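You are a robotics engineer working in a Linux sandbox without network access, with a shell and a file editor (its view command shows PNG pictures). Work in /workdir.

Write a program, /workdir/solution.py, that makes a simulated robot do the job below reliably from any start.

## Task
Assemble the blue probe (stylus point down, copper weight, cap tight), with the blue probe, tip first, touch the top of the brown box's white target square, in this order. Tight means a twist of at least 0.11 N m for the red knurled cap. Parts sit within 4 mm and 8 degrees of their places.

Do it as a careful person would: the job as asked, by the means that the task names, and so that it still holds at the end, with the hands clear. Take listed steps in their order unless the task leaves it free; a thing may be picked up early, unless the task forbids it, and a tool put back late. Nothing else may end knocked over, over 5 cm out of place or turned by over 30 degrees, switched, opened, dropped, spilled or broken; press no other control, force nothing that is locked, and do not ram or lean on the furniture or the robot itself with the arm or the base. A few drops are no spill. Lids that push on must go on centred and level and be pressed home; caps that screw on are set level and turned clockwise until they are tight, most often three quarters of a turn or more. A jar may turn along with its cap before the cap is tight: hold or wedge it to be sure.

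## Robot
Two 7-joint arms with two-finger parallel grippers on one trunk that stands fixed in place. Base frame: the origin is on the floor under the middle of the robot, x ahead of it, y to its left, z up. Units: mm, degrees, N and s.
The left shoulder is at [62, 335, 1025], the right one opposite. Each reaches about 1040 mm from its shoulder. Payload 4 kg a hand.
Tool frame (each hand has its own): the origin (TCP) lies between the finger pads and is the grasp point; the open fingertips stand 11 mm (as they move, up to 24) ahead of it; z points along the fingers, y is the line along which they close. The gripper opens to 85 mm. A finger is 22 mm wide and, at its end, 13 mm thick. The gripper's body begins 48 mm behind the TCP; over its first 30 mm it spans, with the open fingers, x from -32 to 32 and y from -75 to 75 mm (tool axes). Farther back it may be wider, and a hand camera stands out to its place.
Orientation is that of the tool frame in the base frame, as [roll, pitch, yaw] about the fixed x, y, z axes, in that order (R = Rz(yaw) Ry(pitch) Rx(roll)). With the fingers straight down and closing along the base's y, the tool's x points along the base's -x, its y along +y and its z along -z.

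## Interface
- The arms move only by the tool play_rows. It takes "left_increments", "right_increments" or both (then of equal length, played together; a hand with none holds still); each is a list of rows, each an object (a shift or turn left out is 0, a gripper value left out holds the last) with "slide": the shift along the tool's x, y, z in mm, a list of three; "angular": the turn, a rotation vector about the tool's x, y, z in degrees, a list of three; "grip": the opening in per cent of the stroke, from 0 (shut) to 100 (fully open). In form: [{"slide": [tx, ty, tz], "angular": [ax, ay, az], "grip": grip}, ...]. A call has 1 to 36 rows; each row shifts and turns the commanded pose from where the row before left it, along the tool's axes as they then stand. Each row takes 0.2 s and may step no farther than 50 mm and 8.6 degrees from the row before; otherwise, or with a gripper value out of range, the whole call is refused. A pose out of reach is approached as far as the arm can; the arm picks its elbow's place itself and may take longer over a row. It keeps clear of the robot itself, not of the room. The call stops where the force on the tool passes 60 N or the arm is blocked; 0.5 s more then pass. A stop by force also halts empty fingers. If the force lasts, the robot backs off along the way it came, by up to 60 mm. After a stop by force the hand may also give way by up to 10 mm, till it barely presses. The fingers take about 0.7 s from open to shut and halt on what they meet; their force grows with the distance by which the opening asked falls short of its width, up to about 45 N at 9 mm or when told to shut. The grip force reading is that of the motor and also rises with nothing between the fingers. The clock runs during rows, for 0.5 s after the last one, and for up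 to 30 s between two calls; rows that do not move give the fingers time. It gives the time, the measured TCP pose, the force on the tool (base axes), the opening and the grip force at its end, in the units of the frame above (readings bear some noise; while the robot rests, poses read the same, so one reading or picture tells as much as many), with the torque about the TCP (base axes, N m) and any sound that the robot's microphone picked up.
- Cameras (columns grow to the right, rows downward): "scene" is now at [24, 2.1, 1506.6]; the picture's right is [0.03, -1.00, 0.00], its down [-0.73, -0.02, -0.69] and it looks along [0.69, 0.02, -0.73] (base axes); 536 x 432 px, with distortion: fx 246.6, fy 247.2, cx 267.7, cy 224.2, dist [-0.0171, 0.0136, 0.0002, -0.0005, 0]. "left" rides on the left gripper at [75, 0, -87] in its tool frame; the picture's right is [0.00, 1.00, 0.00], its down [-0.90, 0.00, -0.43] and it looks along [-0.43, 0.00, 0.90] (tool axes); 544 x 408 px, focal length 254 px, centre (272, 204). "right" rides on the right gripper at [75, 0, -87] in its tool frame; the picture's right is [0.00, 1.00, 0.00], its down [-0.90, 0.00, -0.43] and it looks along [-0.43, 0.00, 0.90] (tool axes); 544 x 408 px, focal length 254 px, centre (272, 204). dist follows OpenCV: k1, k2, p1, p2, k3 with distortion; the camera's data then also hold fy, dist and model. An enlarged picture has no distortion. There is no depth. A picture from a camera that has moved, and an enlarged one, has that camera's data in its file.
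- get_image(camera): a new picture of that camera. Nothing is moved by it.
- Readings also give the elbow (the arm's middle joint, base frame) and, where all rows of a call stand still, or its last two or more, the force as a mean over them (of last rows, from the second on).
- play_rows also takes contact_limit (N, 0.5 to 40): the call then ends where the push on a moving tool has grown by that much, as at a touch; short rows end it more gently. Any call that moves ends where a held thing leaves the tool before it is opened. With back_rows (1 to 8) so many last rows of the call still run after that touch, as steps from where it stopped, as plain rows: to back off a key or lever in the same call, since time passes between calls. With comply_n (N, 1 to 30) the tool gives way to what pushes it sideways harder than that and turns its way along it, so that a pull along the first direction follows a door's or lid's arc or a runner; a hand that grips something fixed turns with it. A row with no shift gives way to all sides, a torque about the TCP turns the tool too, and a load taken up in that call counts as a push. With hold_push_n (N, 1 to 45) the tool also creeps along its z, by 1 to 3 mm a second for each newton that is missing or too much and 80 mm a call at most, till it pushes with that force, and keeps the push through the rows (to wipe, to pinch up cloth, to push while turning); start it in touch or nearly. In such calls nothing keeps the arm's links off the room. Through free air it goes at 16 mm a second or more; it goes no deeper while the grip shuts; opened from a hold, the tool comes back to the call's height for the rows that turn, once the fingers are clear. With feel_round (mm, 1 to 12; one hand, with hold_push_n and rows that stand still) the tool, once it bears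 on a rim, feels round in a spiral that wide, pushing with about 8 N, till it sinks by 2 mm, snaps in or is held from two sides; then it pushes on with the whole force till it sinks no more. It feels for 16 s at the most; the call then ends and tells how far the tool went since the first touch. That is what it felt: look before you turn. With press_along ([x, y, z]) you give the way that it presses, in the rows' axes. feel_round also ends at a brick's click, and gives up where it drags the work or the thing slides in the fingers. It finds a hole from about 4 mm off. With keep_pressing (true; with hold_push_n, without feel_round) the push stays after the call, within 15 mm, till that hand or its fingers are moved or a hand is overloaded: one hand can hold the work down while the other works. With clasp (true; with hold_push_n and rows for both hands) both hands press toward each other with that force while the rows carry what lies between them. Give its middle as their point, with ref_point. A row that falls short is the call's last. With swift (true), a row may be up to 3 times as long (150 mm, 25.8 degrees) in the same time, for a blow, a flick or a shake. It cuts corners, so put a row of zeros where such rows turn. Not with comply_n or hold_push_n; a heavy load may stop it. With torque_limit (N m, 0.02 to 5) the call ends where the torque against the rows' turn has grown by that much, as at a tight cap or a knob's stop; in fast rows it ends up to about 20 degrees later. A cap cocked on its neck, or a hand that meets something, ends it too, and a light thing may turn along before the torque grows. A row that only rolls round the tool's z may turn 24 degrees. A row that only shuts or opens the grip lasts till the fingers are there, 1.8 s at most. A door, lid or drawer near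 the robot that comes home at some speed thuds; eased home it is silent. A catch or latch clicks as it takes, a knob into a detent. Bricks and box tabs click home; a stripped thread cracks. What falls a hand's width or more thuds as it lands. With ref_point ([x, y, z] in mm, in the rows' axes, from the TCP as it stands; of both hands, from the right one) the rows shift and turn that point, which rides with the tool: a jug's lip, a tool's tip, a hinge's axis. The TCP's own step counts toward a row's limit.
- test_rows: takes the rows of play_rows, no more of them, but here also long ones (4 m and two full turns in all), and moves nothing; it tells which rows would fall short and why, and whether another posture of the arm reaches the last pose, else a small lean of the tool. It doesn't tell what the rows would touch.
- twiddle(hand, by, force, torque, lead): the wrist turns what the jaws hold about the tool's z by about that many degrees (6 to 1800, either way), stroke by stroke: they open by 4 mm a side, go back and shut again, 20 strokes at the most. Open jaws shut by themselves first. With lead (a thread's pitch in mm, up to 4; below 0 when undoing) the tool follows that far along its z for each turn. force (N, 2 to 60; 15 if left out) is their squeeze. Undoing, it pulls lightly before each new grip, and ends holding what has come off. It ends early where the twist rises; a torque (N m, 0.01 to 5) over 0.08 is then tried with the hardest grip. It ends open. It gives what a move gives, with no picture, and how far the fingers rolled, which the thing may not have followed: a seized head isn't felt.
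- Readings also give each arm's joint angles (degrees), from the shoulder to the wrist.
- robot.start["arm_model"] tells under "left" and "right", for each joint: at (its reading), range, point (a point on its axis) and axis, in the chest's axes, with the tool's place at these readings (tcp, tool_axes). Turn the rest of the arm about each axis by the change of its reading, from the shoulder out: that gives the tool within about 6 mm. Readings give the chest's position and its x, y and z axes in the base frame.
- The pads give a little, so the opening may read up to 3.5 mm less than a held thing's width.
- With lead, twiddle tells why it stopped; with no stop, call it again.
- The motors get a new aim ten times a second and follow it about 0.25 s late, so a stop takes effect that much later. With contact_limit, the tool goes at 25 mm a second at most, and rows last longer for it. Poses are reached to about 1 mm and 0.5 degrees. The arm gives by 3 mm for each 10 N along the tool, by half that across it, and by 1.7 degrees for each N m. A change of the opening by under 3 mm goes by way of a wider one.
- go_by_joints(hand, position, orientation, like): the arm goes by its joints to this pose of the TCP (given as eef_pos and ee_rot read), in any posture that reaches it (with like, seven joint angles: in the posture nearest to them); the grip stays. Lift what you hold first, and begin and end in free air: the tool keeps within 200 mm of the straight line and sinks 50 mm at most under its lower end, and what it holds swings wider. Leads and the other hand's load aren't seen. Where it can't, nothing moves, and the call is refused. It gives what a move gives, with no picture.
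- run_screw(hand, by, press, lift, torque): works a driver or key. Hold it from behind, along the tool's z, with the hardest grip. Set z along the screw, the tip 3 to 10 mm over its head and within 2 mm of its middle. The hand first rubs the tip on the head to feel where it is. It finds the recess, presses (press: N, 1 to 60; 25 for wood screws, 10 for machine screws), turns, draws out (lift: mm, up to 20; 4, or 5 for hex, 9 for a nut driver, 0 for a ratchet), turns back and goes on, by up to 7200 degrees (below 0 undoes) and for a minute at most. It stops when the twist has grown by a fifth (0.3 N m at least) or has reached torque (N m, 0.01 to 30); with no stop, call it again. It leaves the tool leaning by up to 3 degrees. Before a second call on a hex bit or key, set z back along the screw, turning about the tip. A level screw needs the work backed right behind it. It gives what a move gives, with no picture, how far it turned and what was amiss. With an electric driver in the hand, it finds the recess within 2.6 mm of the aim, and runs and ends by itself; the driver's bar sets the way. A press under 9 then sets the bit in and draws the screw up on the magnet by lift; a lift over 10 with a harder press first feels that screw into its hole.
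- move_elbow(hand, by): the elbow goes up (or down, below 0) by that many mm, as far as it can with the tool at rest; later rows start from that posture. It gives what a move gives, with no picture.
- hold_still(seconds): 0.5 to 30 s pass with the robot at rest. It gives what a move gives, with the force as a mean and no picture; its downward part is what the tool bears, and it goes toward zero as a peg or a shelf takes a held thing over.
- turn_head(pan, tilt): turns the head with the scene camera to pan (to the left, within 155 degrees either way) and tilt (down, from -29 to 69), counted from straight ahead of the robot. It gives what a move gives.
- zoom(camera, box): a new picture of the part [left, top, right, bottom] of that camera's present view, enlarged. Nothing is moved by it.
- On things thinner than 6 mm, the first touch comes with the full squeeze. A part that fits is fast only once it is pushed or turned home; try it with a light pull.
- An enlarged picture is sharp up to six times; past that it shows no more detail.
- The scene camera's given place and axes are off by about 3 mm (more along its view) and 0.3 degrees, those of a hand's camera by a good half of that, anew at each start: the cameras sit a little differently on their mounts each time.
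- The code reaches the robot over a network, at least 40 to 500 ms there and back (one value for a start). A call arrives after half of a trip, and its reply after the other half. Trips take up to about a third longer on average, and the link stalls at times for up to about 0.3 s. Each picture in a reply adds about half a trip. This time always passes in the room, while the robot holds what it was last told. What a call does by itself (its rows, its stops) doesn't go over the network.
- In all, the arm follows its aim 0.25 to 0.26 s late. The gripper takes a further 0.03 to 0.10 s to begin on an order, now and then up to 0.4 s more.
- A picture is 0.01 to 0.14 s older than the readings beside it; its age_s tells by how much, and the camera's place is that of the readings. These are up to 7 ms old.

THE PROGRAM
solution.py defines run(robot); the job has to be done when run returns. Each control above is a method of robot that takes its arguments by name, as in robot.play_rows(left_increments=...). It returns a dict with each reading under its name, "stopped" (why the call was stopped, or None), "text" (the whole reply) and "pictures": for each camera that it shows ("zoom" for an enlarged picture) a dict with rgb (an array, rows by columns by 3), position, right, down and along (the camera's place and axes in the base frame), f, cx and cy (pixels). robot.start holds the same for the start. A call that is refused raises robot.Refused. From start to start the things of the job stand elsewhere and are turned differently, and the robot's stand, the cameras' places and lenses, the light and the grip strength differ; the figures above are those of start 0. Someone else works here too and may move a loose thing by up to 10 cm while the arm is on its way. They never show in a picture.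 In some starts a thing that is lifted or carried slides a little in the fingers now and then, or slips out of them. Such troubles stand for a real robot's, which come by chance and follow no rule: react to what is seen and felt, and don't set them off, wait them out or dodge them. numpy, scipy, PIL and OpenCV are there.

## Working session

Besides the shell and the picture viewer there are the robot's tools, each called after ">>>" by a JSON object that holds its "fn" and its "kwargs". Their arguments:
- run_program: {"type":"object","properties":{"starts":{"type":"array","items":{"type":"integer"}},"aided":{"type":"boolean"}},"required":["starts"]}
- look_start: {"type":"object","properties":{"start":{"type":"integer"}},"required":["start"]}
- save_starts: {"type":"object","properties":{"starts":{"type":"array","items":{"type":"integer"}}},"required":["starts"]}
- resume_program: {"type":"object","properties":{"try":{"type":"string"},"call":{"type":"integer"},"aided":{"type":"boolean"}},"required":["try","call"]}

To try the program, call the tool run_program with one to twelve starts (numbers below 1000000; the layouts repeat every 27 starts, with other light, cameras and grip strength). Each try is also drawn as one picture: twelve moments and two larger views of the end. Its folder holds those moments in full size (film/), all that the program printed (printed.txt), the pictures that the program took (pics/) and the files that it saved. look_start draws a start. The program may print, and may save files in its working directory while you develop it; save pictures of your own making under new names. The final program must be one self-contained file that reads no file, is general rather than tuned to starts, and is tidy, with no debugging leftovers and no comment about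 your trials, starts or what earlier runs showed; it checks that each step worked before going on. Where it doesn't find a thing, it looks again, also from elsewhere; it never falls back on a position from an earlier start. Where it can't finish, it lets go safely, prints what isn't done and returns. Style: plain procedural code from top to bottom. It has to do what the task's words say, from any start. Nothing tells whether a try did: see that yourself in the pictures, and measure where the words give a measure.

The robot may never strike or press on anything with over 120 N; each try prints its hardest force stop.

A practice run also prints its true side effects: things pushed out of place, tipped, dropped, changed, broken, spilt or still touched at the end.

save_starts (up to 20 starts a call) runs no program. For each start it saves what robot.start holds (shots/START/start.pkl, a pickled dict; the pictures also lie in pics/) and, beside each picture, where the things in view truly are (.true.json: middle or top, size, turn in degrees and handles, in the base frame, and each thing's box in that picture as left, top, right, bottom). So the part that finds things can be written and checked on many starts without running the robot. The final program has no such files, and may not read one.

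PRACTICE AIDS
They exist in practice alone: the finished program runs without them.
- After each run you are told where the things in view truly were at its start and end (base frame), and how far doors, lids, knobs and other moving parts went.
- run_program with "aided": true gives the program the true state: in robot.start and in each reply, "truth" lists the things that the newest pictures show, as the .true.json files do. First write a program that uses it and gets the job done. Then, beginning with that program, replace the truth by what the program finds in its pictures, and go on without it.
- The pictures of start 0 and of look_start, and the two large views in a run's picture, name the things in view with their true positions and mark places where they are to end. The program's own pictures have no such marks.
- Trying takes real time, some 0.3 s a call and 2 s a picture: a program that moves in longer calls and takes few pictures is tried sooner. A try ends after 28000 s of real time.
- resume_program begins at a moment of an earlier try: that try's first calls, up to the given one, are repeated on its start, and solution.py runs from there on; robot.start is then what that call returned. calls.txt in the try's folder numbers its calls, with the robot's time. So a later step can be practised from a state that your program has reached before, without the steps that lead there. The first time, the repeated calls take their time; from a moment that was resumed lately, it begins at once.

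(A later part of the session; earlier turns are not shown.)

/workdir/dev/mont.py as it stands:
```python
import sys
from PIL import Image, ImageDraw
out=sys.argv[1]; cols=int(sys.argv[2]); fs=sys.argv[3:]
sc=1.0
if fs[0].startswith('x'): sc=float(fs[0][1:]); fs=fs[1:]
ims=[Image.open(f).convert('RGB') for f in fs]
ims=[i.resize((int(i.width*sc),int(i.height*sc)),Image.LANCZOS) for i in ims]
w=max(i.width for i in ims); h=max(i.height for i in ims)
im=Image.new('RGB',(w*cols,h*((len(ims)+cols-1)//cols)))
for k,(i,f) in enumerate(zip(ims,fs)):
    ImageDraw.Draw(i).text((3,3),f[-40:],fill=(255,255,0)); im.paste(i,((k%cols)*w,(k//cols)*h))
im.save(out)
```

View /workdir/pics/a.png

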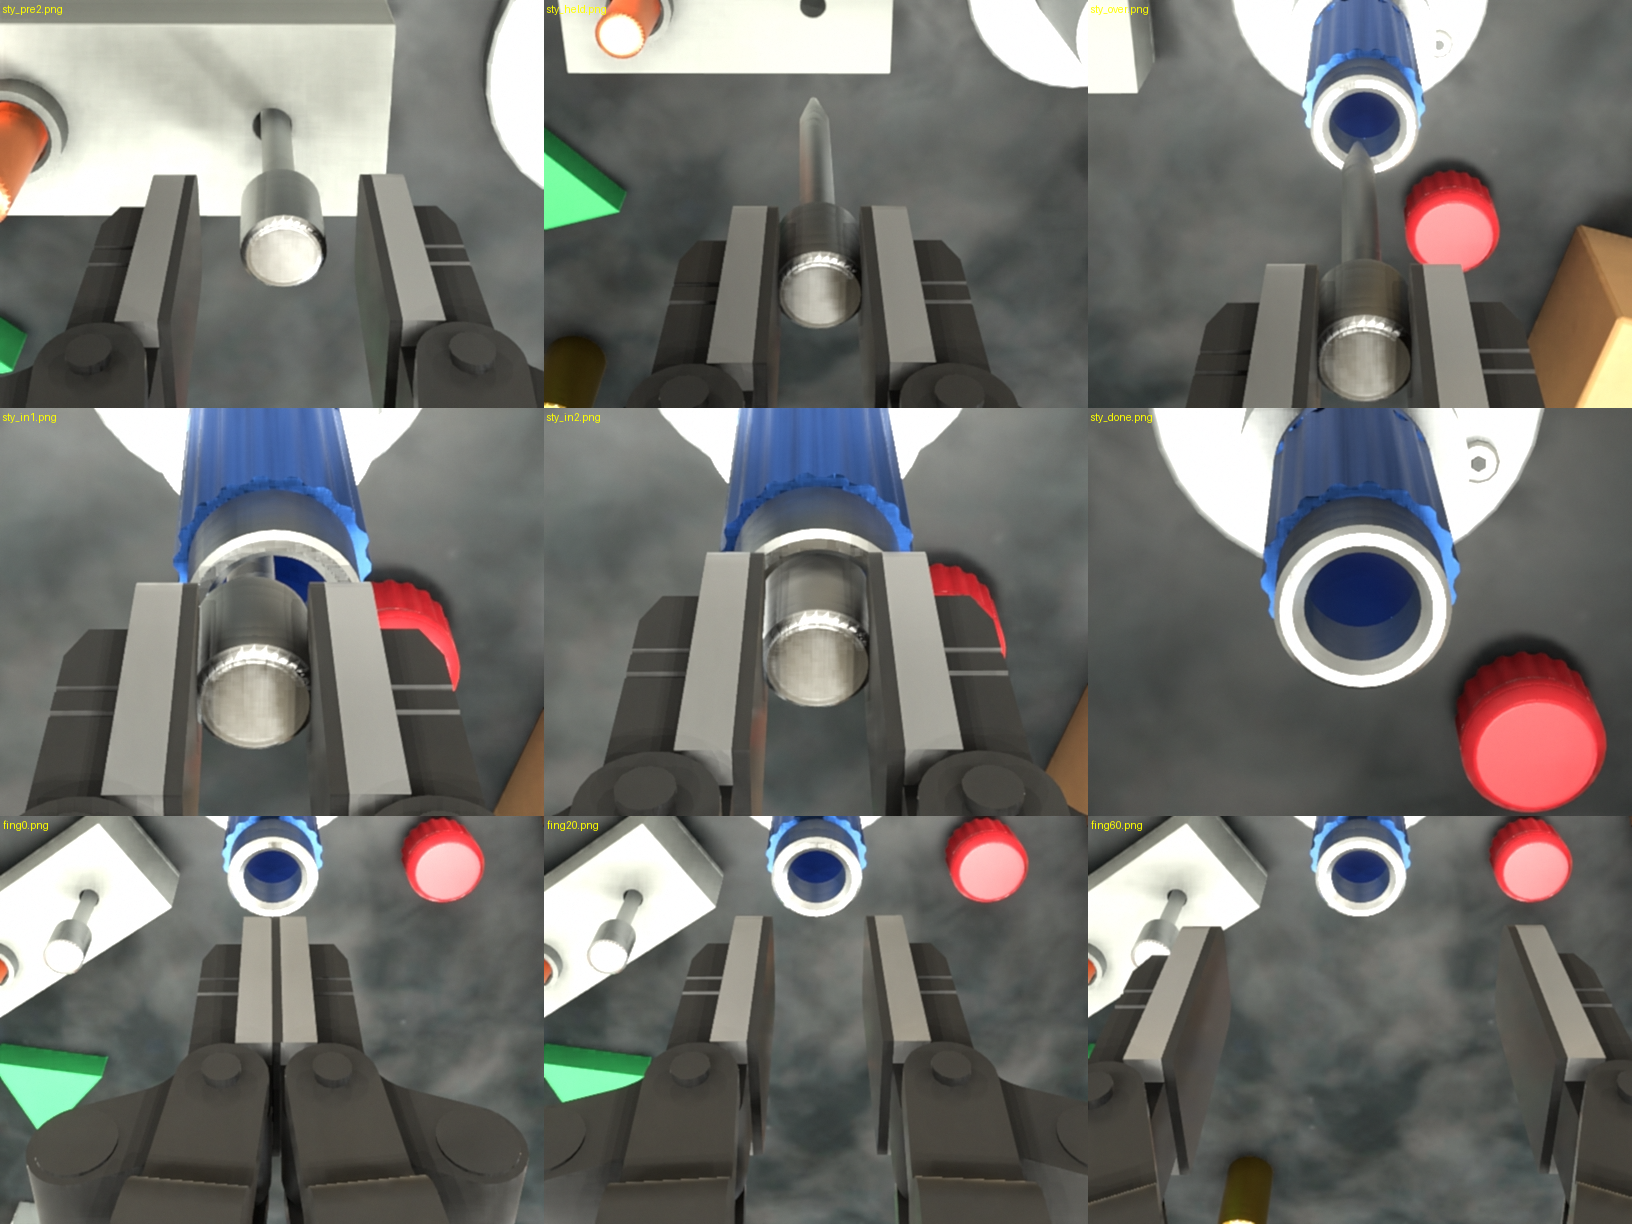

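```bash
cd /workdir; cat > dev/lib1.py <<'E'
import numpy as np, cv2, json, pickle
from scipy.spatial.transform import Rotation as Rot
from PIL import Image
LAST={}; CMD={}
def pose(hand):
    return np.array(LAST[hand+'_eef_pos'],float), Rot.from_euler('xyz',LAST[hand+'_ee_rot'],degrees=True).as_matrix()
def note(r):
    LAST.update({k:v for k,v in r.items() if k!='pictures'}); return r
def frame(head,tilt):
    h=np.array([np.cos(np.radians(head)),np.sin(np.radians(head)),0]); c,s=np.cos(np.radians(tilt)),np.sin(np.radians(tilt))
    x=c*h+[0,0,s]; z=s*h-[0,0,c]
    return np.column_stack([x,np.cross(z,x),z])
def rows_to(p0,R0,p1,R1,step=40,turn=8,grip=None):
    rv=Rot.from_matrix(R0.T@R1).as_rotvec(degrees=True)
    n=int(max(1,np.ceil(np.linalg.norm(p1-p0)/step),np.ceil(np.linalg.norm(rv)/turn)))
    rows=[]
    for i in range(n):
        R=R0@Rot.from_rotvec(rv*i/n,degrees=True).as_matrix()
        row={'slide':[float(x) for x in R.T@(p1-p0)/n],'angular':[float(x) for x in rv/n]}
        if grip is not None: row['grip']=grip
        rows.append(row)
    return rows
def extra(r):
    return [l for l in r['text'].split('\n') if not l.startswith(('left_','right_','chest','head','clock')) and 'joints allow' not in l]
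def show(tag,r,h):
    print(tag,r[h+'_eef_pos'],r[h+'_ee_rot'],'F',r[h+'_contact_force'],'T',r[h+'_torque'],'gap',r[h+'_finger_gap'],r[h+'_finger_force'],np.round(r[h+'_joint angles']).astype(int).tolist(),extra(r))
def move(robot,hand,p,R=None,step=40,grip=None,**kw):
    p0,R0=CMD[hand]; p=np.array(p,float)
    if R is None: R=R0
    rows=rows_to(p0,R0,p,R,step,grip=grip)
    for i in range(0,len(rows),36):
        r=note(robot.play_rows(**{hand+'_increments':rows[i:i+36]},**kw))
        if r['stopped']: break
    CMD[hand]=(p,R) if not r['stopped'] and 'out of reach' not in r['text'] else pose(hand)
    show(f'{hand} err {np.round(pose(hand)[0]-p,1)} {np.round(Rot.from_matrix(pose(hand)[1]@R.T).as_rotvec(degrees=True),1)}',r,hand)
    return r
def jump(robot,hand,p,R,like=None):
    kw={} if like is None else {'like':like}
    r=note(robot.go_by_joints(hand=hand,position=[float(x) for x in p],orientation=[float(x) for x in Rot.from_matrix(R).as_euler('xyz',degrees=True)],**kw))
    CMD[hand]=(np.array(p,float),R); show(f'jump {np.round(pose(hand)[0]-p,1)}',r,hand); return r
def grip(robot,hand,mm):
    r=note(robot.play_rows(**{hand+'_increments':[{'grip':mm/0.85}]})); show('grip',r,hand); return r
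def descend(robot,hand,p,R,heights,**kw):
    "go down over p through the heights, trimming the sideways error on the way"
    p=np.array(p,float); off=np.zeros(3); Rc=R
    for h in heights:
        r=move(robot,hand,p+off+[0,0,h],Rc,step=10,**kw)
        if r['stopped']: break
        e=pose(hand)[0]-(p+[0,0,h]); off-=e; Rc=R@pose(hand)[1].T@Rc
        print('     miss',np.round(e,1))
    return r
def truth(r):
    return {t['name']:t for t in r['truth']}
def proj(pic,P):
    d=np.array(P,float)-pic['position']
    return np.array([pic['cx']+pic['f']*(d@pic['right'])/(d@pic['along']),pic['cy']+pic['f']*(d@pic['down'])/(d@pic['along'])])
def handcam(hand):
    p,R=pose(hand)
    return dict(position=p+R@CAMP,right=R[:,1],down=R@[-0.9027,0,-0.4303],along=R@CAMA,f=253.7,cx=272,cy=204)
def zoom_at(robot,cam,P,mm,name,pic=None):
    pic=pic or handcam(cam)
    c=proj(pic,P); d=(np.array(P,float)-pic['position'])@pic['along']; h=mm/2*pic['f']/d
    box=[int(max(0,c[0]-h*4/3)),int(max(0,c[1]-h)),int(min(536,c[0]+h*4/3)),int(min(408,c[1]+h))]
    r=robot.zoom(camera=cam,box=box); z=r['pictures']['zoom']
    Image.fromarray(z['rgb']).save(name+'.png'); pickle.dump((z,LAST.copy(),r.get('truth')),open(name+'.pkl','wb'))
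    if 'truth' in r: print(name,[(t['name'],t['centre'],t['yaw'],t['tilt']) for t in r['truth'] if t['name'] in ('steel stylus','copper weight','red knurled cap','blue probe','white target square')])
    return z
CAMP=np.array([75,0,-87.]); CAMA=np.array([-0.4303,0,0.9027])
def begin(robot):
    note(robot.start)
    for h in ('left','right'): CMD[h]=pose(h)
E
cat dev/lib1.py > solution.py; cat >> solution.py <<'E'
def run(robot):
    begin(robot); T=truth(robot.start)
    pr=np.array(T['blue probe']['centre']); st=np.array(T['steel stylus']['centre']); w=np.array(T['copper weight']['centre']); cap=np.array(T['red knurled cap']['centre'])
    jump(robot,'right',[274,-588,1150],frame(-50,0),[-50,10,0,80,0,90,0])
    jump(robot,'left',[274,588,1150],frame(50,0),[-50,10,0,80,0,90,0])
    sc=robot.get_image(camera='scene')['pictures']['scene']
    zoom_at(robot,'scene',pr,370,'scene4',sc)
    H='left'
    R=frame(-30,20); tip=lambda P,R: np.array(P,float)-R[:,2]*23.5
    move(robot,H,[450,200,1080],frame(-20,20),grip=35)
    move(robot,H,tip([st[0],st[1],950],R),R)
    descend(robot,H,tip([st[0],st[1],866],R),R,[50,25,10,0])
    grip(robot,H,0)
    move(robot,H,tip([st[0],st[1],995],R),step=20)
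    zoom_at(robot,H,pose(H)[0]+R[:,2]*40,70,'sty_held')
    move(robot,H,tip([pr[0],pr[1],1010],R),step=20)
    zoom_at(robot,'scene',pose(H)[0]-R[:,2]*40,330,'hand_a',sc)
    descend(robot,H,tip([pr[0],pr[1],922],R),R,[70,40,20,10,0],contact_limit=5)
    zoom_at(robot,H,pr+[0,0,39],50,'sty_in')
    grip(robot,H,28)
    move(robot,H,pose(H)[0]+[0,0,30])
    zoom_at(robot,H,pr+[0,0,39],40,'sty_done')
    move(robot,H,tip([w[0],w[1],950],R),R)
    descend(robot,H,tip([w[0],w[1],846],R),R,[50,25,10,0])
    grip(robot,H,0)
    move(robot,H,tip([w[0],w[1],970],R),step=20)
    zoom_at(robot,H,pose(H)[0]+R[:,2]*30,50,'w_held')
    move(robot,H,tip([pr[0],pr[1],970],R),step=20)
    descend(robot,H,tip([pr[0],pr[1],922],R),R,[35,25,17,0],contact_limit=5)
    zoom_at(robot,H,pr+[0,0,39],50,'w_in')
    grip(robot,H,28)
    move(robot,H,pose(H)[0]+[0,0,40],grip=60)
    zoom_at(robot,H,pr+[0,0,39],40,'w_done')
    R=frame(50,0)
    move(robot,H,tip([cap[0],cap[1],950],R),R)
    descend(robot,H,tip([cap[0],cap[1],804],R),R,[50,25,10,0],contact_limit=5)
    grip(robot,H,0)
    move(robot,H,tip([cap[0],cap[1],950],R),step=20)
    zoom_at(robot,H,pose(H)[0]+R[:,2]*20,50,'cap_held')
    move(robot,H,tip([pr[0],pr[1],955],R),step=20)
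    descend(robot,H,tip([pr[0],pr[1],900],R),R,[45,35,27,0],contact_limit=5)
    zoom_at(robot,H,pr+[0,0,39],60,'cap_on')
    zoom_at(robot,'scene',pr+[0,0,20],250,'cap_on_scene',sc)
E
```

```text
(no output)
```

>>> {"fn": "run_program", "kwargs": {"starts": [5], "aided": true}}

```text
start 5: the program ran to its end; ended at 91 s after 56 calls; force stops 0; side effects: tp cap is still touched; picture: runs/006_start5/film.png
truly, at the start (base frame, mm): steel stylus middle [537.0, -32.0, 839.0], turned -125.0 degrees; copper weight middle [507.0, -76.0, 844.0], turned -125.0 degrees; red knurled cap middle [637.0, -76.0, 809.0], turned 45.0 degrees; blue probe middle [560.0, 40.0, 879.0], turned -90.0 degrees; white target square middle [629.0, 237.0, 865.0], turned -67.0 degrees; grey stylus rack middle [521.0, -55.0, 818.0], turned -125.0 degrees; green test triangle middle [727.0, -63.0, 807.0], turned 20.0 degrees
truly, at the end (base frame, mm): steel stylus middle [539.0, -32.0, 839.0], turned -134.0 degrees; copper weight middle [561.0, 40.0, 878.0], turned -142.0 degrees; red knurled cap middle [561.0, 40.0, 921.0], turned 45.0 degrees; blue probe middle [561.0, 40.0, 879.0], turned -89.0 degrees; white target square middle [629.0, 237.0, 865.0], turned -67.0 degrees; grey stylus rack middle [521.0, -54.0, 818.0], turned -125.0 degrees; brown test box middle [644.0, 222.0, 830.0], turned -81.0 degrees; blue target square middle [670.0, 230.0, 862.0], turned -82.0 degrees; green target square middle [615.0, 260.0, 862.0], turned -89.0 degrees; green test triangle middle [727.0, -63.0, 807.0], turned 20.0 degrees; brass test cylinder middle [800.0, -20.0, 820.0], turned 0.0 degrees; aluminium gauge cube middle [840.0, -90.0, 815.0], turned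 -12.0 degrees; red test square middle [760.0, -255.0, 809.0], turned 8.0 degrees; grey sample tray middle [800.0, -225.0, 810.0], turned 0.0 degrees; blue test disc middle [840.0, -195.0, 810.0], turned 0.0 degrees; blue camera button middle [960.0, -40.0, 877.0], slid to -0.0 (shut 0.0, open 4.0)
truly, parts that move: blue camera button slides from 0 (shut) to 4 (open) mm: -0 at the start, -0 to -0 on the way, -0 at the end; green start button slides from 0 (shut) to 4 (open) mm: -0 at the start, -0 to -0 on the way, -0 at the end
0.6, 0.4, -0.4] T [-0.01, 0.06, -0.03] gap 51.4 0.0 [32, 70, -13, 26, 12, 84, -89] []
     miss [-0.2 -0.2  1.4]
grip [637.0, -76.1, 828.9] [-179.8, 0.0, 50.4] F [0.1, 1.2, 0.0] T [0.03, 0.02, 0.0] gap 30.9 40.7 [32, 70, -13, 26, 12, 84, -89] []
left err [ -1.    2.7 -41.3] [-0.3 -0.2  0.1] [636.0, -73.3, 932.2] [179.8, 0.1, 50.4] F [-0.3, -0.3, -0.4] T [-0.04, 0.03, -0.02] gap 30.9 41.4 [35, 72, -11, 2, 11, 106, -86] ['left hand out of reach, approached as far as the arm can: row 6 (row 6: joint 4 at its end (1 is at the shoulder); short by 5.0 mm and 0.0 degrees)']
cap_held [('steel stylus', [539.0, -32.0, 839.0], -134.0, 8), ('copper weight', [561.0, 40.0, 878.0], -143.0, 0), ('red knurled cap', [636.0, -73.0, 913.0], 45.0, 0), ('blue probe', [561.0, 40.0, 879.0], -90.0, 0), ('white target square', [629.0, 237.0, 865.0], -67.0, 13)]
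left err [ 0.3 -3.5  1.1] [ 0.   0.  -0.1] [560.3, 36.5, 979.6] [179.8, 0.1, 50.3] F [0.6, -0.1, 0.4] T [-0.02, 0.04, -0.01] gap 30.9 40.9 [24, 41, -13, 60, 9, 80, -86] []
left err [ 0.1 -2.9  0.8] [-0.1 -0.  -0.2] [560.1, 37.1, 969.3] [179.9, 0.1, 49.8] F [0.4, -0.3, 0.8] T [0.01, 0.01, -0.01] gap 30.9 40.6 [24, 41, -13, 62, 9, 78, -86] []
     miss [ 0.1 -2.9  0.8]
left err [-0.9 -3.1  0.4] [ 0.3  0.  -0.4] [559.0, 39.8, 958.1] [-179.7, -0.3, 49.8] F [0.7, -0.3, -1.1] T [0.01, -0.01, -0.03] gap 30.9 41.1 [24, 41, -13, 63, 9, 76, -86] []
     miss [-1.  -0.2 -0.4]
left err [-1.  -2.9 -1.1] [ 0.1  0.  -0.1] [559.9, 40.2, 949.0] [179.9, 0.1, 50.3] F [-0.1, -0.1, -0.9] T [-0.02, -0.06, -0.02] gap 30.9 40.9 [24, 42, -13, 64, 9, 75, -86] []
     miss [-0.1  0.2 -1.5]
left err [-0.4 -3.3 14.9] [0.1 0.  0.3] [560.6, 39.6, 939.5] [180.0, 0.0, 50.4] F [-0.6, -0.2, 0.6] T [0.02, 0.02, 0.03] gap 30.9 40.7 [24, 42, -13, 65, 9, 74, -86] ["stopped in row 3 (left hand): the force on the tool changed by as much as was asked; the commanded pose now lies on the row's line, as far along as the tool got"]
cap_on [('steel stylus', [539.0, -32.0, 839.0], -134.0, 8), ('copper weight', [561.0, 40.0, 878.0], -142.0, 0), ('red knurled cap', [561.0, 40.0, 921.0], 45.0, 0), ('blue probe', [561.0, 40.0, 879.0], -89.0, 0), ('white target square', [629.0, 237.0, 865.0], -67.0, 13)]
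cap_on_scene [('steel stylus', [539.0, -32.0, 839.0], -134.0, 8), ('copper weight', [561.0, 40.0, 878.0], -142.0, 0), ('red knurled cap', [561.0, 40.0, 921.0], 45.0, 0), ('blue probe', [561.0, 40.0, 879.0], -89.0, 0), ('white target square', [629.0, 237.0, 865.0], -67.0, 13)]
```

```bash
cd /workdir/runs/006_start5; cut -c1-250 printed.txt | head -36;  python3 ../../dev/mont.py /workdir/pics/a.png 3 scene4.png sty_held.png hand_a.png w_held.png w_in.png w_done.png cap_held.png cap_on.png cap_on_scene.png
```

```text
jump [-0.3 -0.5 -0.2] [273.7, -588.5, 1149.8] [179.9, 0.0, -50.2] F [0.7, -0.2, 0.6] T [0.04, -0.01, 0.05] gap 85.4 0.1 [-51, 3, -1, 84, 0, 93, 0] []
jump [-0.5  0.   0.5] [273.5, 588.0, 1150.5] [179.6, 0.0, 50.1] F [-0.3, -0.9, -0.3] T [0.02, 0.01, -0.01] gap 85.2 0.0 [-53, 3, -2, 84, 0, 93, 1] []
scene4 [('steel stylus', [537.0, -32.0, 839.0], -125.0, 2), ('copper weight', [507.0, -76.0, 844.0], -125.0, 0), ('red knurled cap', [637.0, -76.0, 809.0], 45.0, 0), ('blue probe', [560.0, 40.0, 879.0], -90.0, 0), ('white target square', [629.0, 237.
left err [-0.4  1.5 -0.7] [ 0.  -0.2  0. ] [449.6, 201.5, 1079.3] [-179.9, -20.2, -20.0] F [0.2, 0.0, 0.6] T [-0.01, 0.03, 0.01] gap 30.2 0.0 [-18, 1, -35, 103, 0, 56, 3] []
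left err [-0.3  0.6 -0.3] [ 0.1 -0.2 -0. ] [529.7, -27.4, 971.8] [-179.8, -20.1, -30.1] F [0.0, 0.4, -0.6] T [0.02, -0.02, 0.02] gap 30.2 0.0 [18, 33, -35, 86, 31, 50, -31] []
left err [ 0.5 -0.6  0.4] [ 0.1 -0.2 -0. ] [530.5, -28.6, 938.5] [-179.8, -20.1, -30.1] F [-0.2, -0.3, 0.6] T [0.0, 0.01, -0.01] gap 30.2 0.0 [19, 35, -32, 88, 33, 45, -33] []
     miss [ 0.5 -0.6  0.4]
left err [-0.7  0.3  0.1] [ 0.1  0.2 -0.1] [528.9, -27.1, 912.8] [179.8, -19.7, -30.0] F [-0.1, -0.3, 0.0] T [-0.01, -0.01, -0.02] gap 30.2 0.1 [18, 37, -33, 91, 35, 42, -36] []
     miss [-1.1  0.9 -0.3]
left err [ 0.7  0.  -1. ] [ 0.1 -0.  -0.2] [531.4, -28.2, 896.9] [-179.9, -20.2, -30.1] F [0.2, -0.5, 0.4] T [-0.03, -0.01, -0.03] gap 30.2 0.1 [20, 38, -31, 92, 37, 40, -38] []
     miss [ 1.4 -0.2 -1.2]
left err [-0.3  0.   0.1] [ 0.1 -0.2 -0.2] [529.1, -28.0, 889.2] [-179.9, -20.1, -30.1] F [0.3, 0.2, 0.1] T [0.0, -0.03, 0.02] gap 30.2 0.1 [20, 38, -30, 93, 38, 38, -38] []
     miss [-0.9 -0.   1.1]
grip [529.2, -28.0, 889.3] [-179.9, -20.2, -30.1] F [-0.1, 0.0, 0.3] T [-0.04, 0.01, -0.02] gap 13.3 41.1 [20, 38, -30, 93, 38, 38, -38] []
left err [ -0.6  -1.2 -31.4] [-0.  -0.4 -0.3] [529.4, -29.2, 985.7] [-179.9, -20.4, -30.2] F [-0.3, -0.5, 0.5] T [0.04, -0.01, 0.02] gap 0.1 31.1 [17, 32, -35, 84, 30, 52, -30] ['stopped in row 7 (left hand): the held thing left the tool; the command
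sty_held [('steel stylus', [538.0, -33.0, 839.0], -134.0, 8), ('copper weight', [506.0, -76.0, 844.0], -125.0, 0), ('red knurled cap', [637.0, -76.0, 809.0], 45.0, 0), ('blue probe', [560.0, 40.0, 879.0], -90.0, 0), ('white target square', [629.0, 23
left err [ 2.6  1.2 -0.9] [0.1 0.2 0. ] [555.6, 45.2, 1031.2] [-179.9, -20.2, -30.2] F [0.0, 0.3, -0.3] T [0.01, 0.01, -0.03] gap 0.1 30.6 [5, 28, -39, 83, 24, 56, -18] []
hand_a [('steel stylus', [538.0, -33.0, 839.0], -134.0, 8), ('copper weight', [506.0, -76.0, 844.0], -125.0, 0), ('red knurled cap', [637.0, -76.0, 809.0], 45.0, 0), ('blue probe', [560.0, 40.0, 879.0], -90.0, 0), ('white target square', [629.0, 237.
left err [ 1.9  2.2 -2.2] [-0.   0.4 -0.1] [554.9, 46.2, 1011.9] [179.8, -19.7, -30.0] F [-0.5, -0.1, -0.3] T [0.0, -0.02, 0.03] gap 0.1 31.1 [5, 29, -38, 85, 24, 54, -18] []
     miss [ 1.9  2.2 -2.2]
left err [ 1.   0.5 -1.1] [ 0.1  0.3 -0.1] [552.2, 42.3, 985.2] [-179.8, -20.0, -30.1] F [-0.6, -0.2, -1.0] T [0.0, -0.01, 0.0] gap 0.1 31.8 [7, 30, -36, 88, 26, 49, -21] []
     miss [-0.8 -1.7  1.1]
left err [-0.8  1.5 -0.5] [ 0.2  0.2 -0.2] [551.2, 45.1, 964.6] [-179.9, -20.0, -30.1] F [0.5, -0.1, -0.4] T [-0.03, 0.02, 0.02] gap 0.1 31.2 [7, 31, -35, 91, 27, 46, -22] []
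     miss [-1.8  1.1  0.5]
left err [-0.6  1.5 -1.8] [-0.2  0.1  0.2] [553.3, 44.0, 952.8] [179.7, -20.3, -29.5] F [-0.4, -0.5, -0.7] T [0.0, 0.0, 0.04] gap 0.1 30.9 [7, 32, -36, 92, 29, 44, -24] []
     miss [ 0.3 -0.  -1.3]
left err [-0.6  1.2 -1.4] [ 0.  -0.   0.1] [553.0, 43.7, 944.5] [-179.8, -20.0, -30.2] F [0.0, -0.4, -0.5] T [-0.01, -0.01, -0.01] gap 0.1 31.0 [7, 32, -35, 92, 30, 43, -24] []
     miss [-0.  -0.3  0.4]
sty_in [('steel stylus', [538.0, -33.0, 839.0], -134.0, 8), ('copper weight', [506.0, -76.0, 844.0], -125.0, 0), ('red knurled cap', [637.0, -76.0, 809.0], 45.0, 0), ('blue probe', [560.0, 40.0, 879.0], -90.0, 0), ('white target square', [629.0, 237.
grip [553.1, 44.0, 945.0] [-179.8, -20.0, -30.2] F [0.2, 0.3, 0.5] T [-0.03, 0.03, -0.02] gap 28.0 0.0 [7, 32, -35, 92, 30, 43, -24] []
left err [-0.2  0.7 -1.4] [ 0.  -0.   0.1] [552.9, 44.7, 973.6] [-179.8, -20.0, -30.2] F [-0.6, 0.4, -0.9] T [-0.04, 0.0, 0.02] gap 28.0 0.1 [6, 30, -37, 90, 28, 47, -22] []
sty_done [('steel stylus', [538.0, -33.0, 839.0], -134.0, 8), ('copper weight', [506.0, -76.0, 844.0], -125.0, 0), ('red knurled cap', [637.0, -76.0, 809.0], 45.0, 0), ('blue probe', [560.0, 40.0, 879.0], -90.0, 0), ('white target square', [629.0, 23
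left err [ 2.9  1.7 -2.1] [ 0.3 -0.1  0. ] [502.9, -70.3, 970.0] [-179.7, -19.9, -30.1] F [-0.2, -0.2, 0.3] T [-0.06, -0.01, 0.01] gap 28.0 0.0 [25, 34, -32, 84, 31, 51, -36] []
left err [-0.7  0.3 -2.6] [ 0.2 -0.1 -0.1] [499.3, -71.7, 915.5] [-179.8, -20.0, -30.2] F [-0.2, -0.3, 0.3] T [-0.01, -0.01, -0.01] gap 28.0 0.2 [26, 37, -30, 89, 36, 44, -42] []
     miss [-0.7  0.3 -2.6]
left err [ 0.1  0.8 -2.3] [0.3 0.4 0.2] [500.9, -71.5, 893.4] [179.9, -19.5, -29.6] F [0.9, -0.9, -0.2] T [-0.02, -0.01, -0.02] gap 28.0 0.1 [27, 39, -29, 90, 37, 41, -43] []
```

View /workdir/pics/a.png

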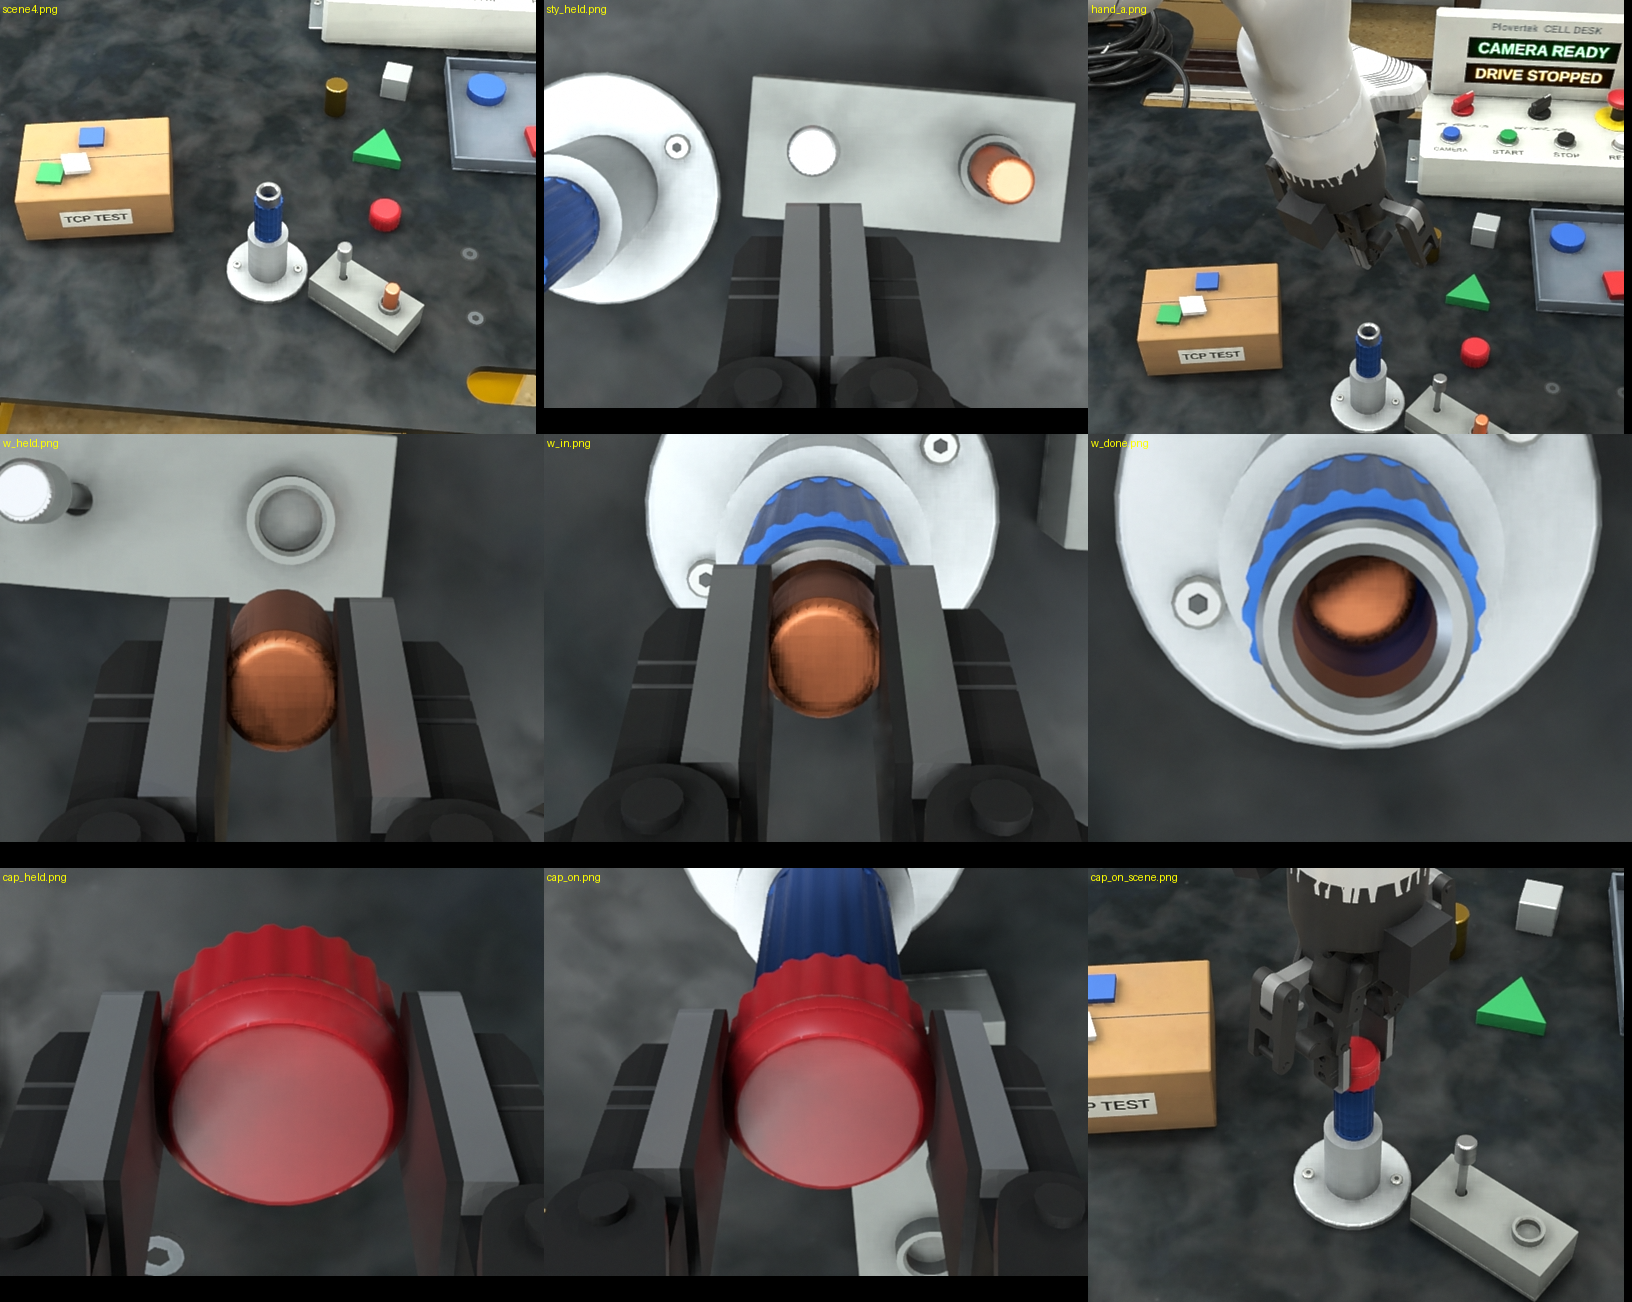

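```bash
cd /workdir; cat dev/lib1.py > solution.py; cat >> solution.py <<'E'
def run(robot):
    begin(robot); H='left'; pr=np.array([560,40,879.])
    for i in range(5):
        r=note(robot.play_rows(left_increments=[{'angular':[0,0,12]}]*4,hold_push_n=5,torque_limit=0.2)); show('turn',r,H)
        zoom_at(robot,H,pr+[0,0,39],60,f'cap{i}')
        if r['stopped']: break
    r=note(robot.twiddle(hand=H,by=720,force=30,torque=0.2,lead=2)); show('tw',r,H)
    zoom_at(robot,H,pr+[0,0,39],60,f'cap_tw')
    r=note(robot.twiddle(hand=H,by=360,force=30,torque=0.2,lead=2)); show('tw',r,H)
    zoom_at(robot,H,pr+[0,0,39],60,f'cap_tw2')
E
```

```text
(no output)
```

>>> {"fn": "resume_program", "kwargs": {"try": "runs/006_start5", "call": 56, "aided": true}}

```text
start 5: the program ran to its end; ended at 197 s after 14 calls; force stops 0; side effects: none; picture: runs/007_start5/film.png
truly, at the start (base frame, mm): steel stylus middle [537.0, -32.0, 839.0], turned -125.0 degrees; copper weight middle [507.0, -76.0, 844.0], turned -125.0 degrees; red knurled cap middle [637.0, -76.0, 809.0], turned 45.0 degrees; blue probe middle [560.0, 40.0, 879.0], turned -90.0 degrees; white target square middle [629.0, 237.0, 865.0], turned -67.0 degrees; grey stylus rack middle [521.0, -55.0, 818.0], turned -125.0 degrees; green test triangle middle [727.0, -63.0, 807.0], turned 20.0 degrees
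truly, at the end (base frame, mm): steel stylus middle [577.0, -267.0, 805.0], turned -69.0 degrees; copper weight middle [560.0, 40.0, 878.0], turned -106.0 degrees; red knurled cap middle [559.0, 40.0, 919.0], turned 164.0 degrees; blue probe middle [559.0, 40.0, 879.0], turned -51.0 degrees; white target square middle [629.0, 237.0, 865.0], turned -67.0 degrees; grey stylus rack middle [521.0, -53.0, 818.0], turned -125.0 degrees; brown test box middle [644.0, 222.0, 830.0], turned -81.0 degrees; blue target square middle [670.0, 230.0, 862.0], turned -82.0 degrees; green target square middle [615.0, 260.0, 862.0], turned -89.0 degrees; green test triangle middle [727.0, -63.0, 807.0], turned 20.0 degrees; brass test cylinder middle [800.0, -20.0, 820.0], turned 0.0 degrees; aluminium gauge cube middle [840.0, -90.0, 815.0], turned -12.0 degrees; red test square middle [760.0, -255.0, 809.0], turned 8.0 degrees; grey sample tray middle [800.0, -225.0, 810.0], turned 0.0 degrees; blue test disc middle [840.0, -195.0, 810.0], turned 0.0 degrees; blue camera button middle [960.0, -40.0, 877.0], slid to -0.0 (shut 0.0, open 4.0)
truly, parts that move: blue camera button slides from 0 (shut) to 4 (open) mm: -0 at the start, -0 to -0 on the way, -0 at the end; green start button slides from 0 (shut) to 4 (open) mm: -0 at the start, -0 to -0 on the way, -0 at the end
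.0, 938.6] [179.9, 0.0, -45.9] F [-0.3, 1.3, 5.7] T [0.1, -0.03, 0.04] gap 30.8 41.4 [16, 45, -30, 65, 21, 75, 2] []
cap1 [('steel stylus', [577.0, -267.0, 805.0], -69.0, 85), ('copper weight', [561.0, 40.0, 878.0], -158.0, 0), ('red knurled cap', [561.0, 40.0, 920.0], -52.0, 0), ('blue probe', [561.0, 40.0, 879.0], -104.0, 0), ('white target square', [629.0, 237.0, 865.0], -67.0, 13)]
turn [560.2, 40.0, 938.5] [-179.8, -0.2, -93.9] F [-0.1, 1.3, 5.2] T [0.05, 0.04, 0.01] gap 30.8 40.4 [12, 47, -40, 65, 29, 77, 46] []
cap2 [('steel stylus', [577.0, -267.0, 805.0], -69.0, 85), ('copper weight', [561.0, 39.0, 878.0], -163.0, 0), ('red knurled cap', [560.0, 39.0, 920.0], -100.0, 0), ('blue probe', [560.0, 39.0, 879.0], -108.0, 0), ('white target square', [629.0, 237.0, 865.0], -67.0, 13)]
turn [560.0, 40.0, 938.0] [-179.9, 0.0, -141.9] F [0.9, 0.6, 4.6] T [-0.01, -0.02, 0.01] gap 30.8 40.7 [8, 50, -49, 65, 36, 80, 89] []
cap3 [('steel stylus', [577.0, -267.0, 805.0], -69.0, 85), ('copper weight', [560.0, 40.0, 878.0], -169.0, 0), ('red knurled cap', [560.0, 40.0, 920.0], -148.0, 0), ('blue probe', [560.0, 40.0, 879.0], -115.0, 0), ('white target square', [629.0, 237.0, 865.0], -67.0, 13)]
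turn [559.7, 39.6, 937.8] [-179.8, 0.2, 170.1] F [-0.9, -0.1, 4.5] T [-0.03, 0.1, 0.0] gap 30.8 40.4 [6, 53, -58, 65, 43, 82, 133] []
cap4 [('steel stylus', [577.0, -267.0, 805.0], -69.0, 85), ('copper weight', [560.0, 39.0, 878.0], -175.0, 0), ('red knurled cap', [560.0, 39.0, 920.0], 164.0, 0), ('blue probe', [560.0, 39.0, 879.0], -120.0, 0), ('white target square', [629.0, 237.0, 865.0], -67.0, 13)]
tw [559.5, 39.7, 938.5] [180.0, 0.2, 170.3] F [-0.7, 0.5, -0.4] T [-0.02, 0.0, -0.02] gap 45.6 0.1 [11, 48, -43, 65, 31, 78, 140] ['fingers rolled: 720.0', 'strokes: 5']
cap_tw [('steel stylus', [577.0, -267.0, 805.0], -69.0, 85), ('copper weight', [560.0, 40.0, 878.0], -128.0, 0), ('red knurled cap', [560.0, 40.0, 919.0], 164.0, 0), ('blue probe', [560.0, 40.0, 879.0], -73.0, 0), ('white target square', [629.0, 237.0, 865.0], -67.0, 13)]
tw [559.3, 39.5, 939.0] [-179.9, 0.3, 170.4] F [-0.3, -0.4, 0.4] T [-0.01, 0.01, -0.01] gap 45.6 0.0 [11, 48, -42, 65, 31, 77, 140] ['fingers rolled: 360.0', 'strokes: 3']
cap_tw2 [('steel stylus', [577.0, -267.0, 805.0], -69.0, 85), ('copper weight', [560.0, 40.0, 878.0], -106.0, 0), ('red knurled cap', [559.0, 40.0, 919.0], 164.0, 0), ('blue probe', [559.0, 40.0, 879.0], -51.0, 0), ('white target square', [629.0, 237.0, 865.0], -67.0, 13)]
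```

```bash
cd /workdir; cat dev/lib1.py > solution.py; cat >> solution.py <<'E'
def run(robot):
    begin(robot)
    jump(robot,'right',[274,-588,1150],frame(-50,0),[-50,10,0,80,0,90,0])
    H='left'
    sc=robot.get_image(camera='scene')['pictures']['scene']
    a=sc['along']; z=-sc['right']*-1
    C=sc['position']+a*620
    for name,R in [('side',np.column_stack([-sc['down'],np.cross(z,-sc['down']),z])),('back',np.column_stack([a,np.cross(z,a),z]))]:
        p=C+z*100
        jump(robot,H,p,R)
        for g in (85,30):
            grip(robot,H,g)
            zoom_at(robot,'scene',C,260,f'{name}{g}',sc)
E
cat > dev/grid.py <<'E'
import sys,pickle,numpy as np,cv2
sys.path.insert(0,'/workdir/dev')
from lib1 import *
import lib1
for f in sys.argv[1:]:
    z,L,_=pickle.load(open(f+'.pkl','rb')); LAST.update(L); p,R=pose('left')
    im=cv2.resize(z['rgb'],None,fx=1.5,fy=1.5,interpolation=cv2.INTER_CUBIC)
    im=(255*(im/255.)**0.7).astype(np.uint8)
    u=R[:,0] if 'side' in f else R[:,1]
    P=lambda a,b: tuple(int(round(x*1.5)) for x in proj(z,p+a*u+b*R[:,2]))
    for a in range(-100,101,20):
        cv2.line(im,P(a,-260),P(a,40),(255,0,0) if a==0 else (0,255,0),1); cv2.putText(im,str(a),P(a,42),0,0.4,(255,255,0))
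    for b in range(-260,41,20):
        cv2.line(im,P(-100,b),P(100,b),(255,0,0) if b==0 else (0,255,0),1); cv2.putText(im,str(b),P(110,b-10),0,0.35,(255,255,0))
    Image.fromarray(im).save(f+'_g.png')
E
```

```text
(no output)
```

>>> {"fn": "run_program", "kwargs": {"starts": [5]}}

```text
start 5: the program ran to its end; ended at 26 s after 12 calls; force stops 0; side effects: none; picture: runs/008_start5/film.png
truly, at the start (base frame, mm): steel stylus middle [537.0, -32.0, 839.0], turned -125.0 degrees; copper weight middle [507.0, -76.0, 844.0], turned -125.0 degrees; red knurled cap middle [637.0, -76.0, 809.0], turned 45.0 degrees; blue probe middle [560.0, 40.0, 879.0], turned -90.0 degrees; white target square middle [629.0, 237.0, 865.0], turned -67.0 degrees; grey stylus rack middle [521.0, -55.0, 818.0], turned -125.0 degrees; green test triangle middle [727.0, -63.0, 807.0], turned 20.0 degrees
truly, at the end (base frame, mm): steel stylus middle [537.0, -32.0, 839.0], turned -125.0 degrees; copper weight middle [507.0, -76.0, 844.0], turned -125.0 degrees; red knurled cap middle [637.0, -76.0, 809.0], turned 45.0 degrees; blue probe middle [560.0, 40.0, 879.0], turned -90.0 degrees; white target square middle [629.0, 237.0, 865.0], turned -67.0 degrees; grey stylus rack middle [521.0, -55.0, 818.0], turned -125.0 degrees; green test triangle middle [727.0, -63.0, 807.0], turned 20.0 degrees; green target square middle [615.0, 260.0, 862.0], turned -89.0 degrees; brown test box middle [644.0, 222.0, 830.0], turned -81.0 degrees; blue target square middle [670.0, 230.0, 862.0], turned -82.0 degrees; brass test cylinder middle [800.0, -20.0, 820.0], turned 0.0 degrees; red test square middle [760.0, -255.0, 809.0], turned 8.0 degrees
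jump [0.  0.5 0.2] [274.0, -587.5, 1150.2] [-179.8, 0.1, -49.7] F [0.7, -0.2, 0.6] T [0.04, -0.01, 0.05] gap 85.4 0.1 [-51, 3, 0, 84, 0, 93, 1] []
jump [-0.6  0.5  0.1] [432.6, -55.5, 1033.0] [90.2, -40.7, 4.9] F [-0.4, -0.9, -0.3] T [0.02, 0.0, -0.01] gap 85.2 0.0 [-12, 48, -35, 124, -103, 62, 125] []
grip [432.6, -55.7, 1033.2] [90.2, -40.8, 4.9] F [0.5, -0.1, 0.4] T [-0.01, 0.03, 0.01] gap 85.2 0.1 [-12, 48, -35, 124, -103, 62, 125] []
grip [432.6, -55.7, 1033.2] [90.2, -40.8, 4.9] F [0.9, 0.3, -0.2] T [-0.02, 0.02, -0.02] gap 30.1 0.0 [-12, 48, -35, 124, -103, 62, 125] []
jump [-0.5 -0.5  0.1] [432.7, -56.5, 1033.0] [90.1, 49.3, 5.2] F [0.0, 0.2, -0.1] T [0.0, 0.01, 0.03] gap 30.1 0.0 [-21, 56, -50, 124, -102, 48, 39] []
grip [432.7, -56.5, 1033.0] [90.1, 49.3, 5.2] F [0.4, -0.2, -0.4] T [-0.02, 0.0, -0.02] gap 85.4 0.0 [-21, 56, -50, 124, -102, 48, 39] []
grip [432.7, -56.5, 1033.0] [90.1, 49.3, 5.2] F [0.4, 0.0, -0.4] T [-0.02, 0.02, -0.02] gap 30.2 0.1 [-21, 56, -50, 124, -102, 48, 39] []
```

```bash
cd /workdir/runs/008_start5; python3 ../../dev/grid.py side85 side30 back85 back30;  python3 ../../dev/mont.py /workdir/pics/a.png 2 side85_g.png side30_g.png back85_g.png back30_g.png
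```

```text
(no output)
```

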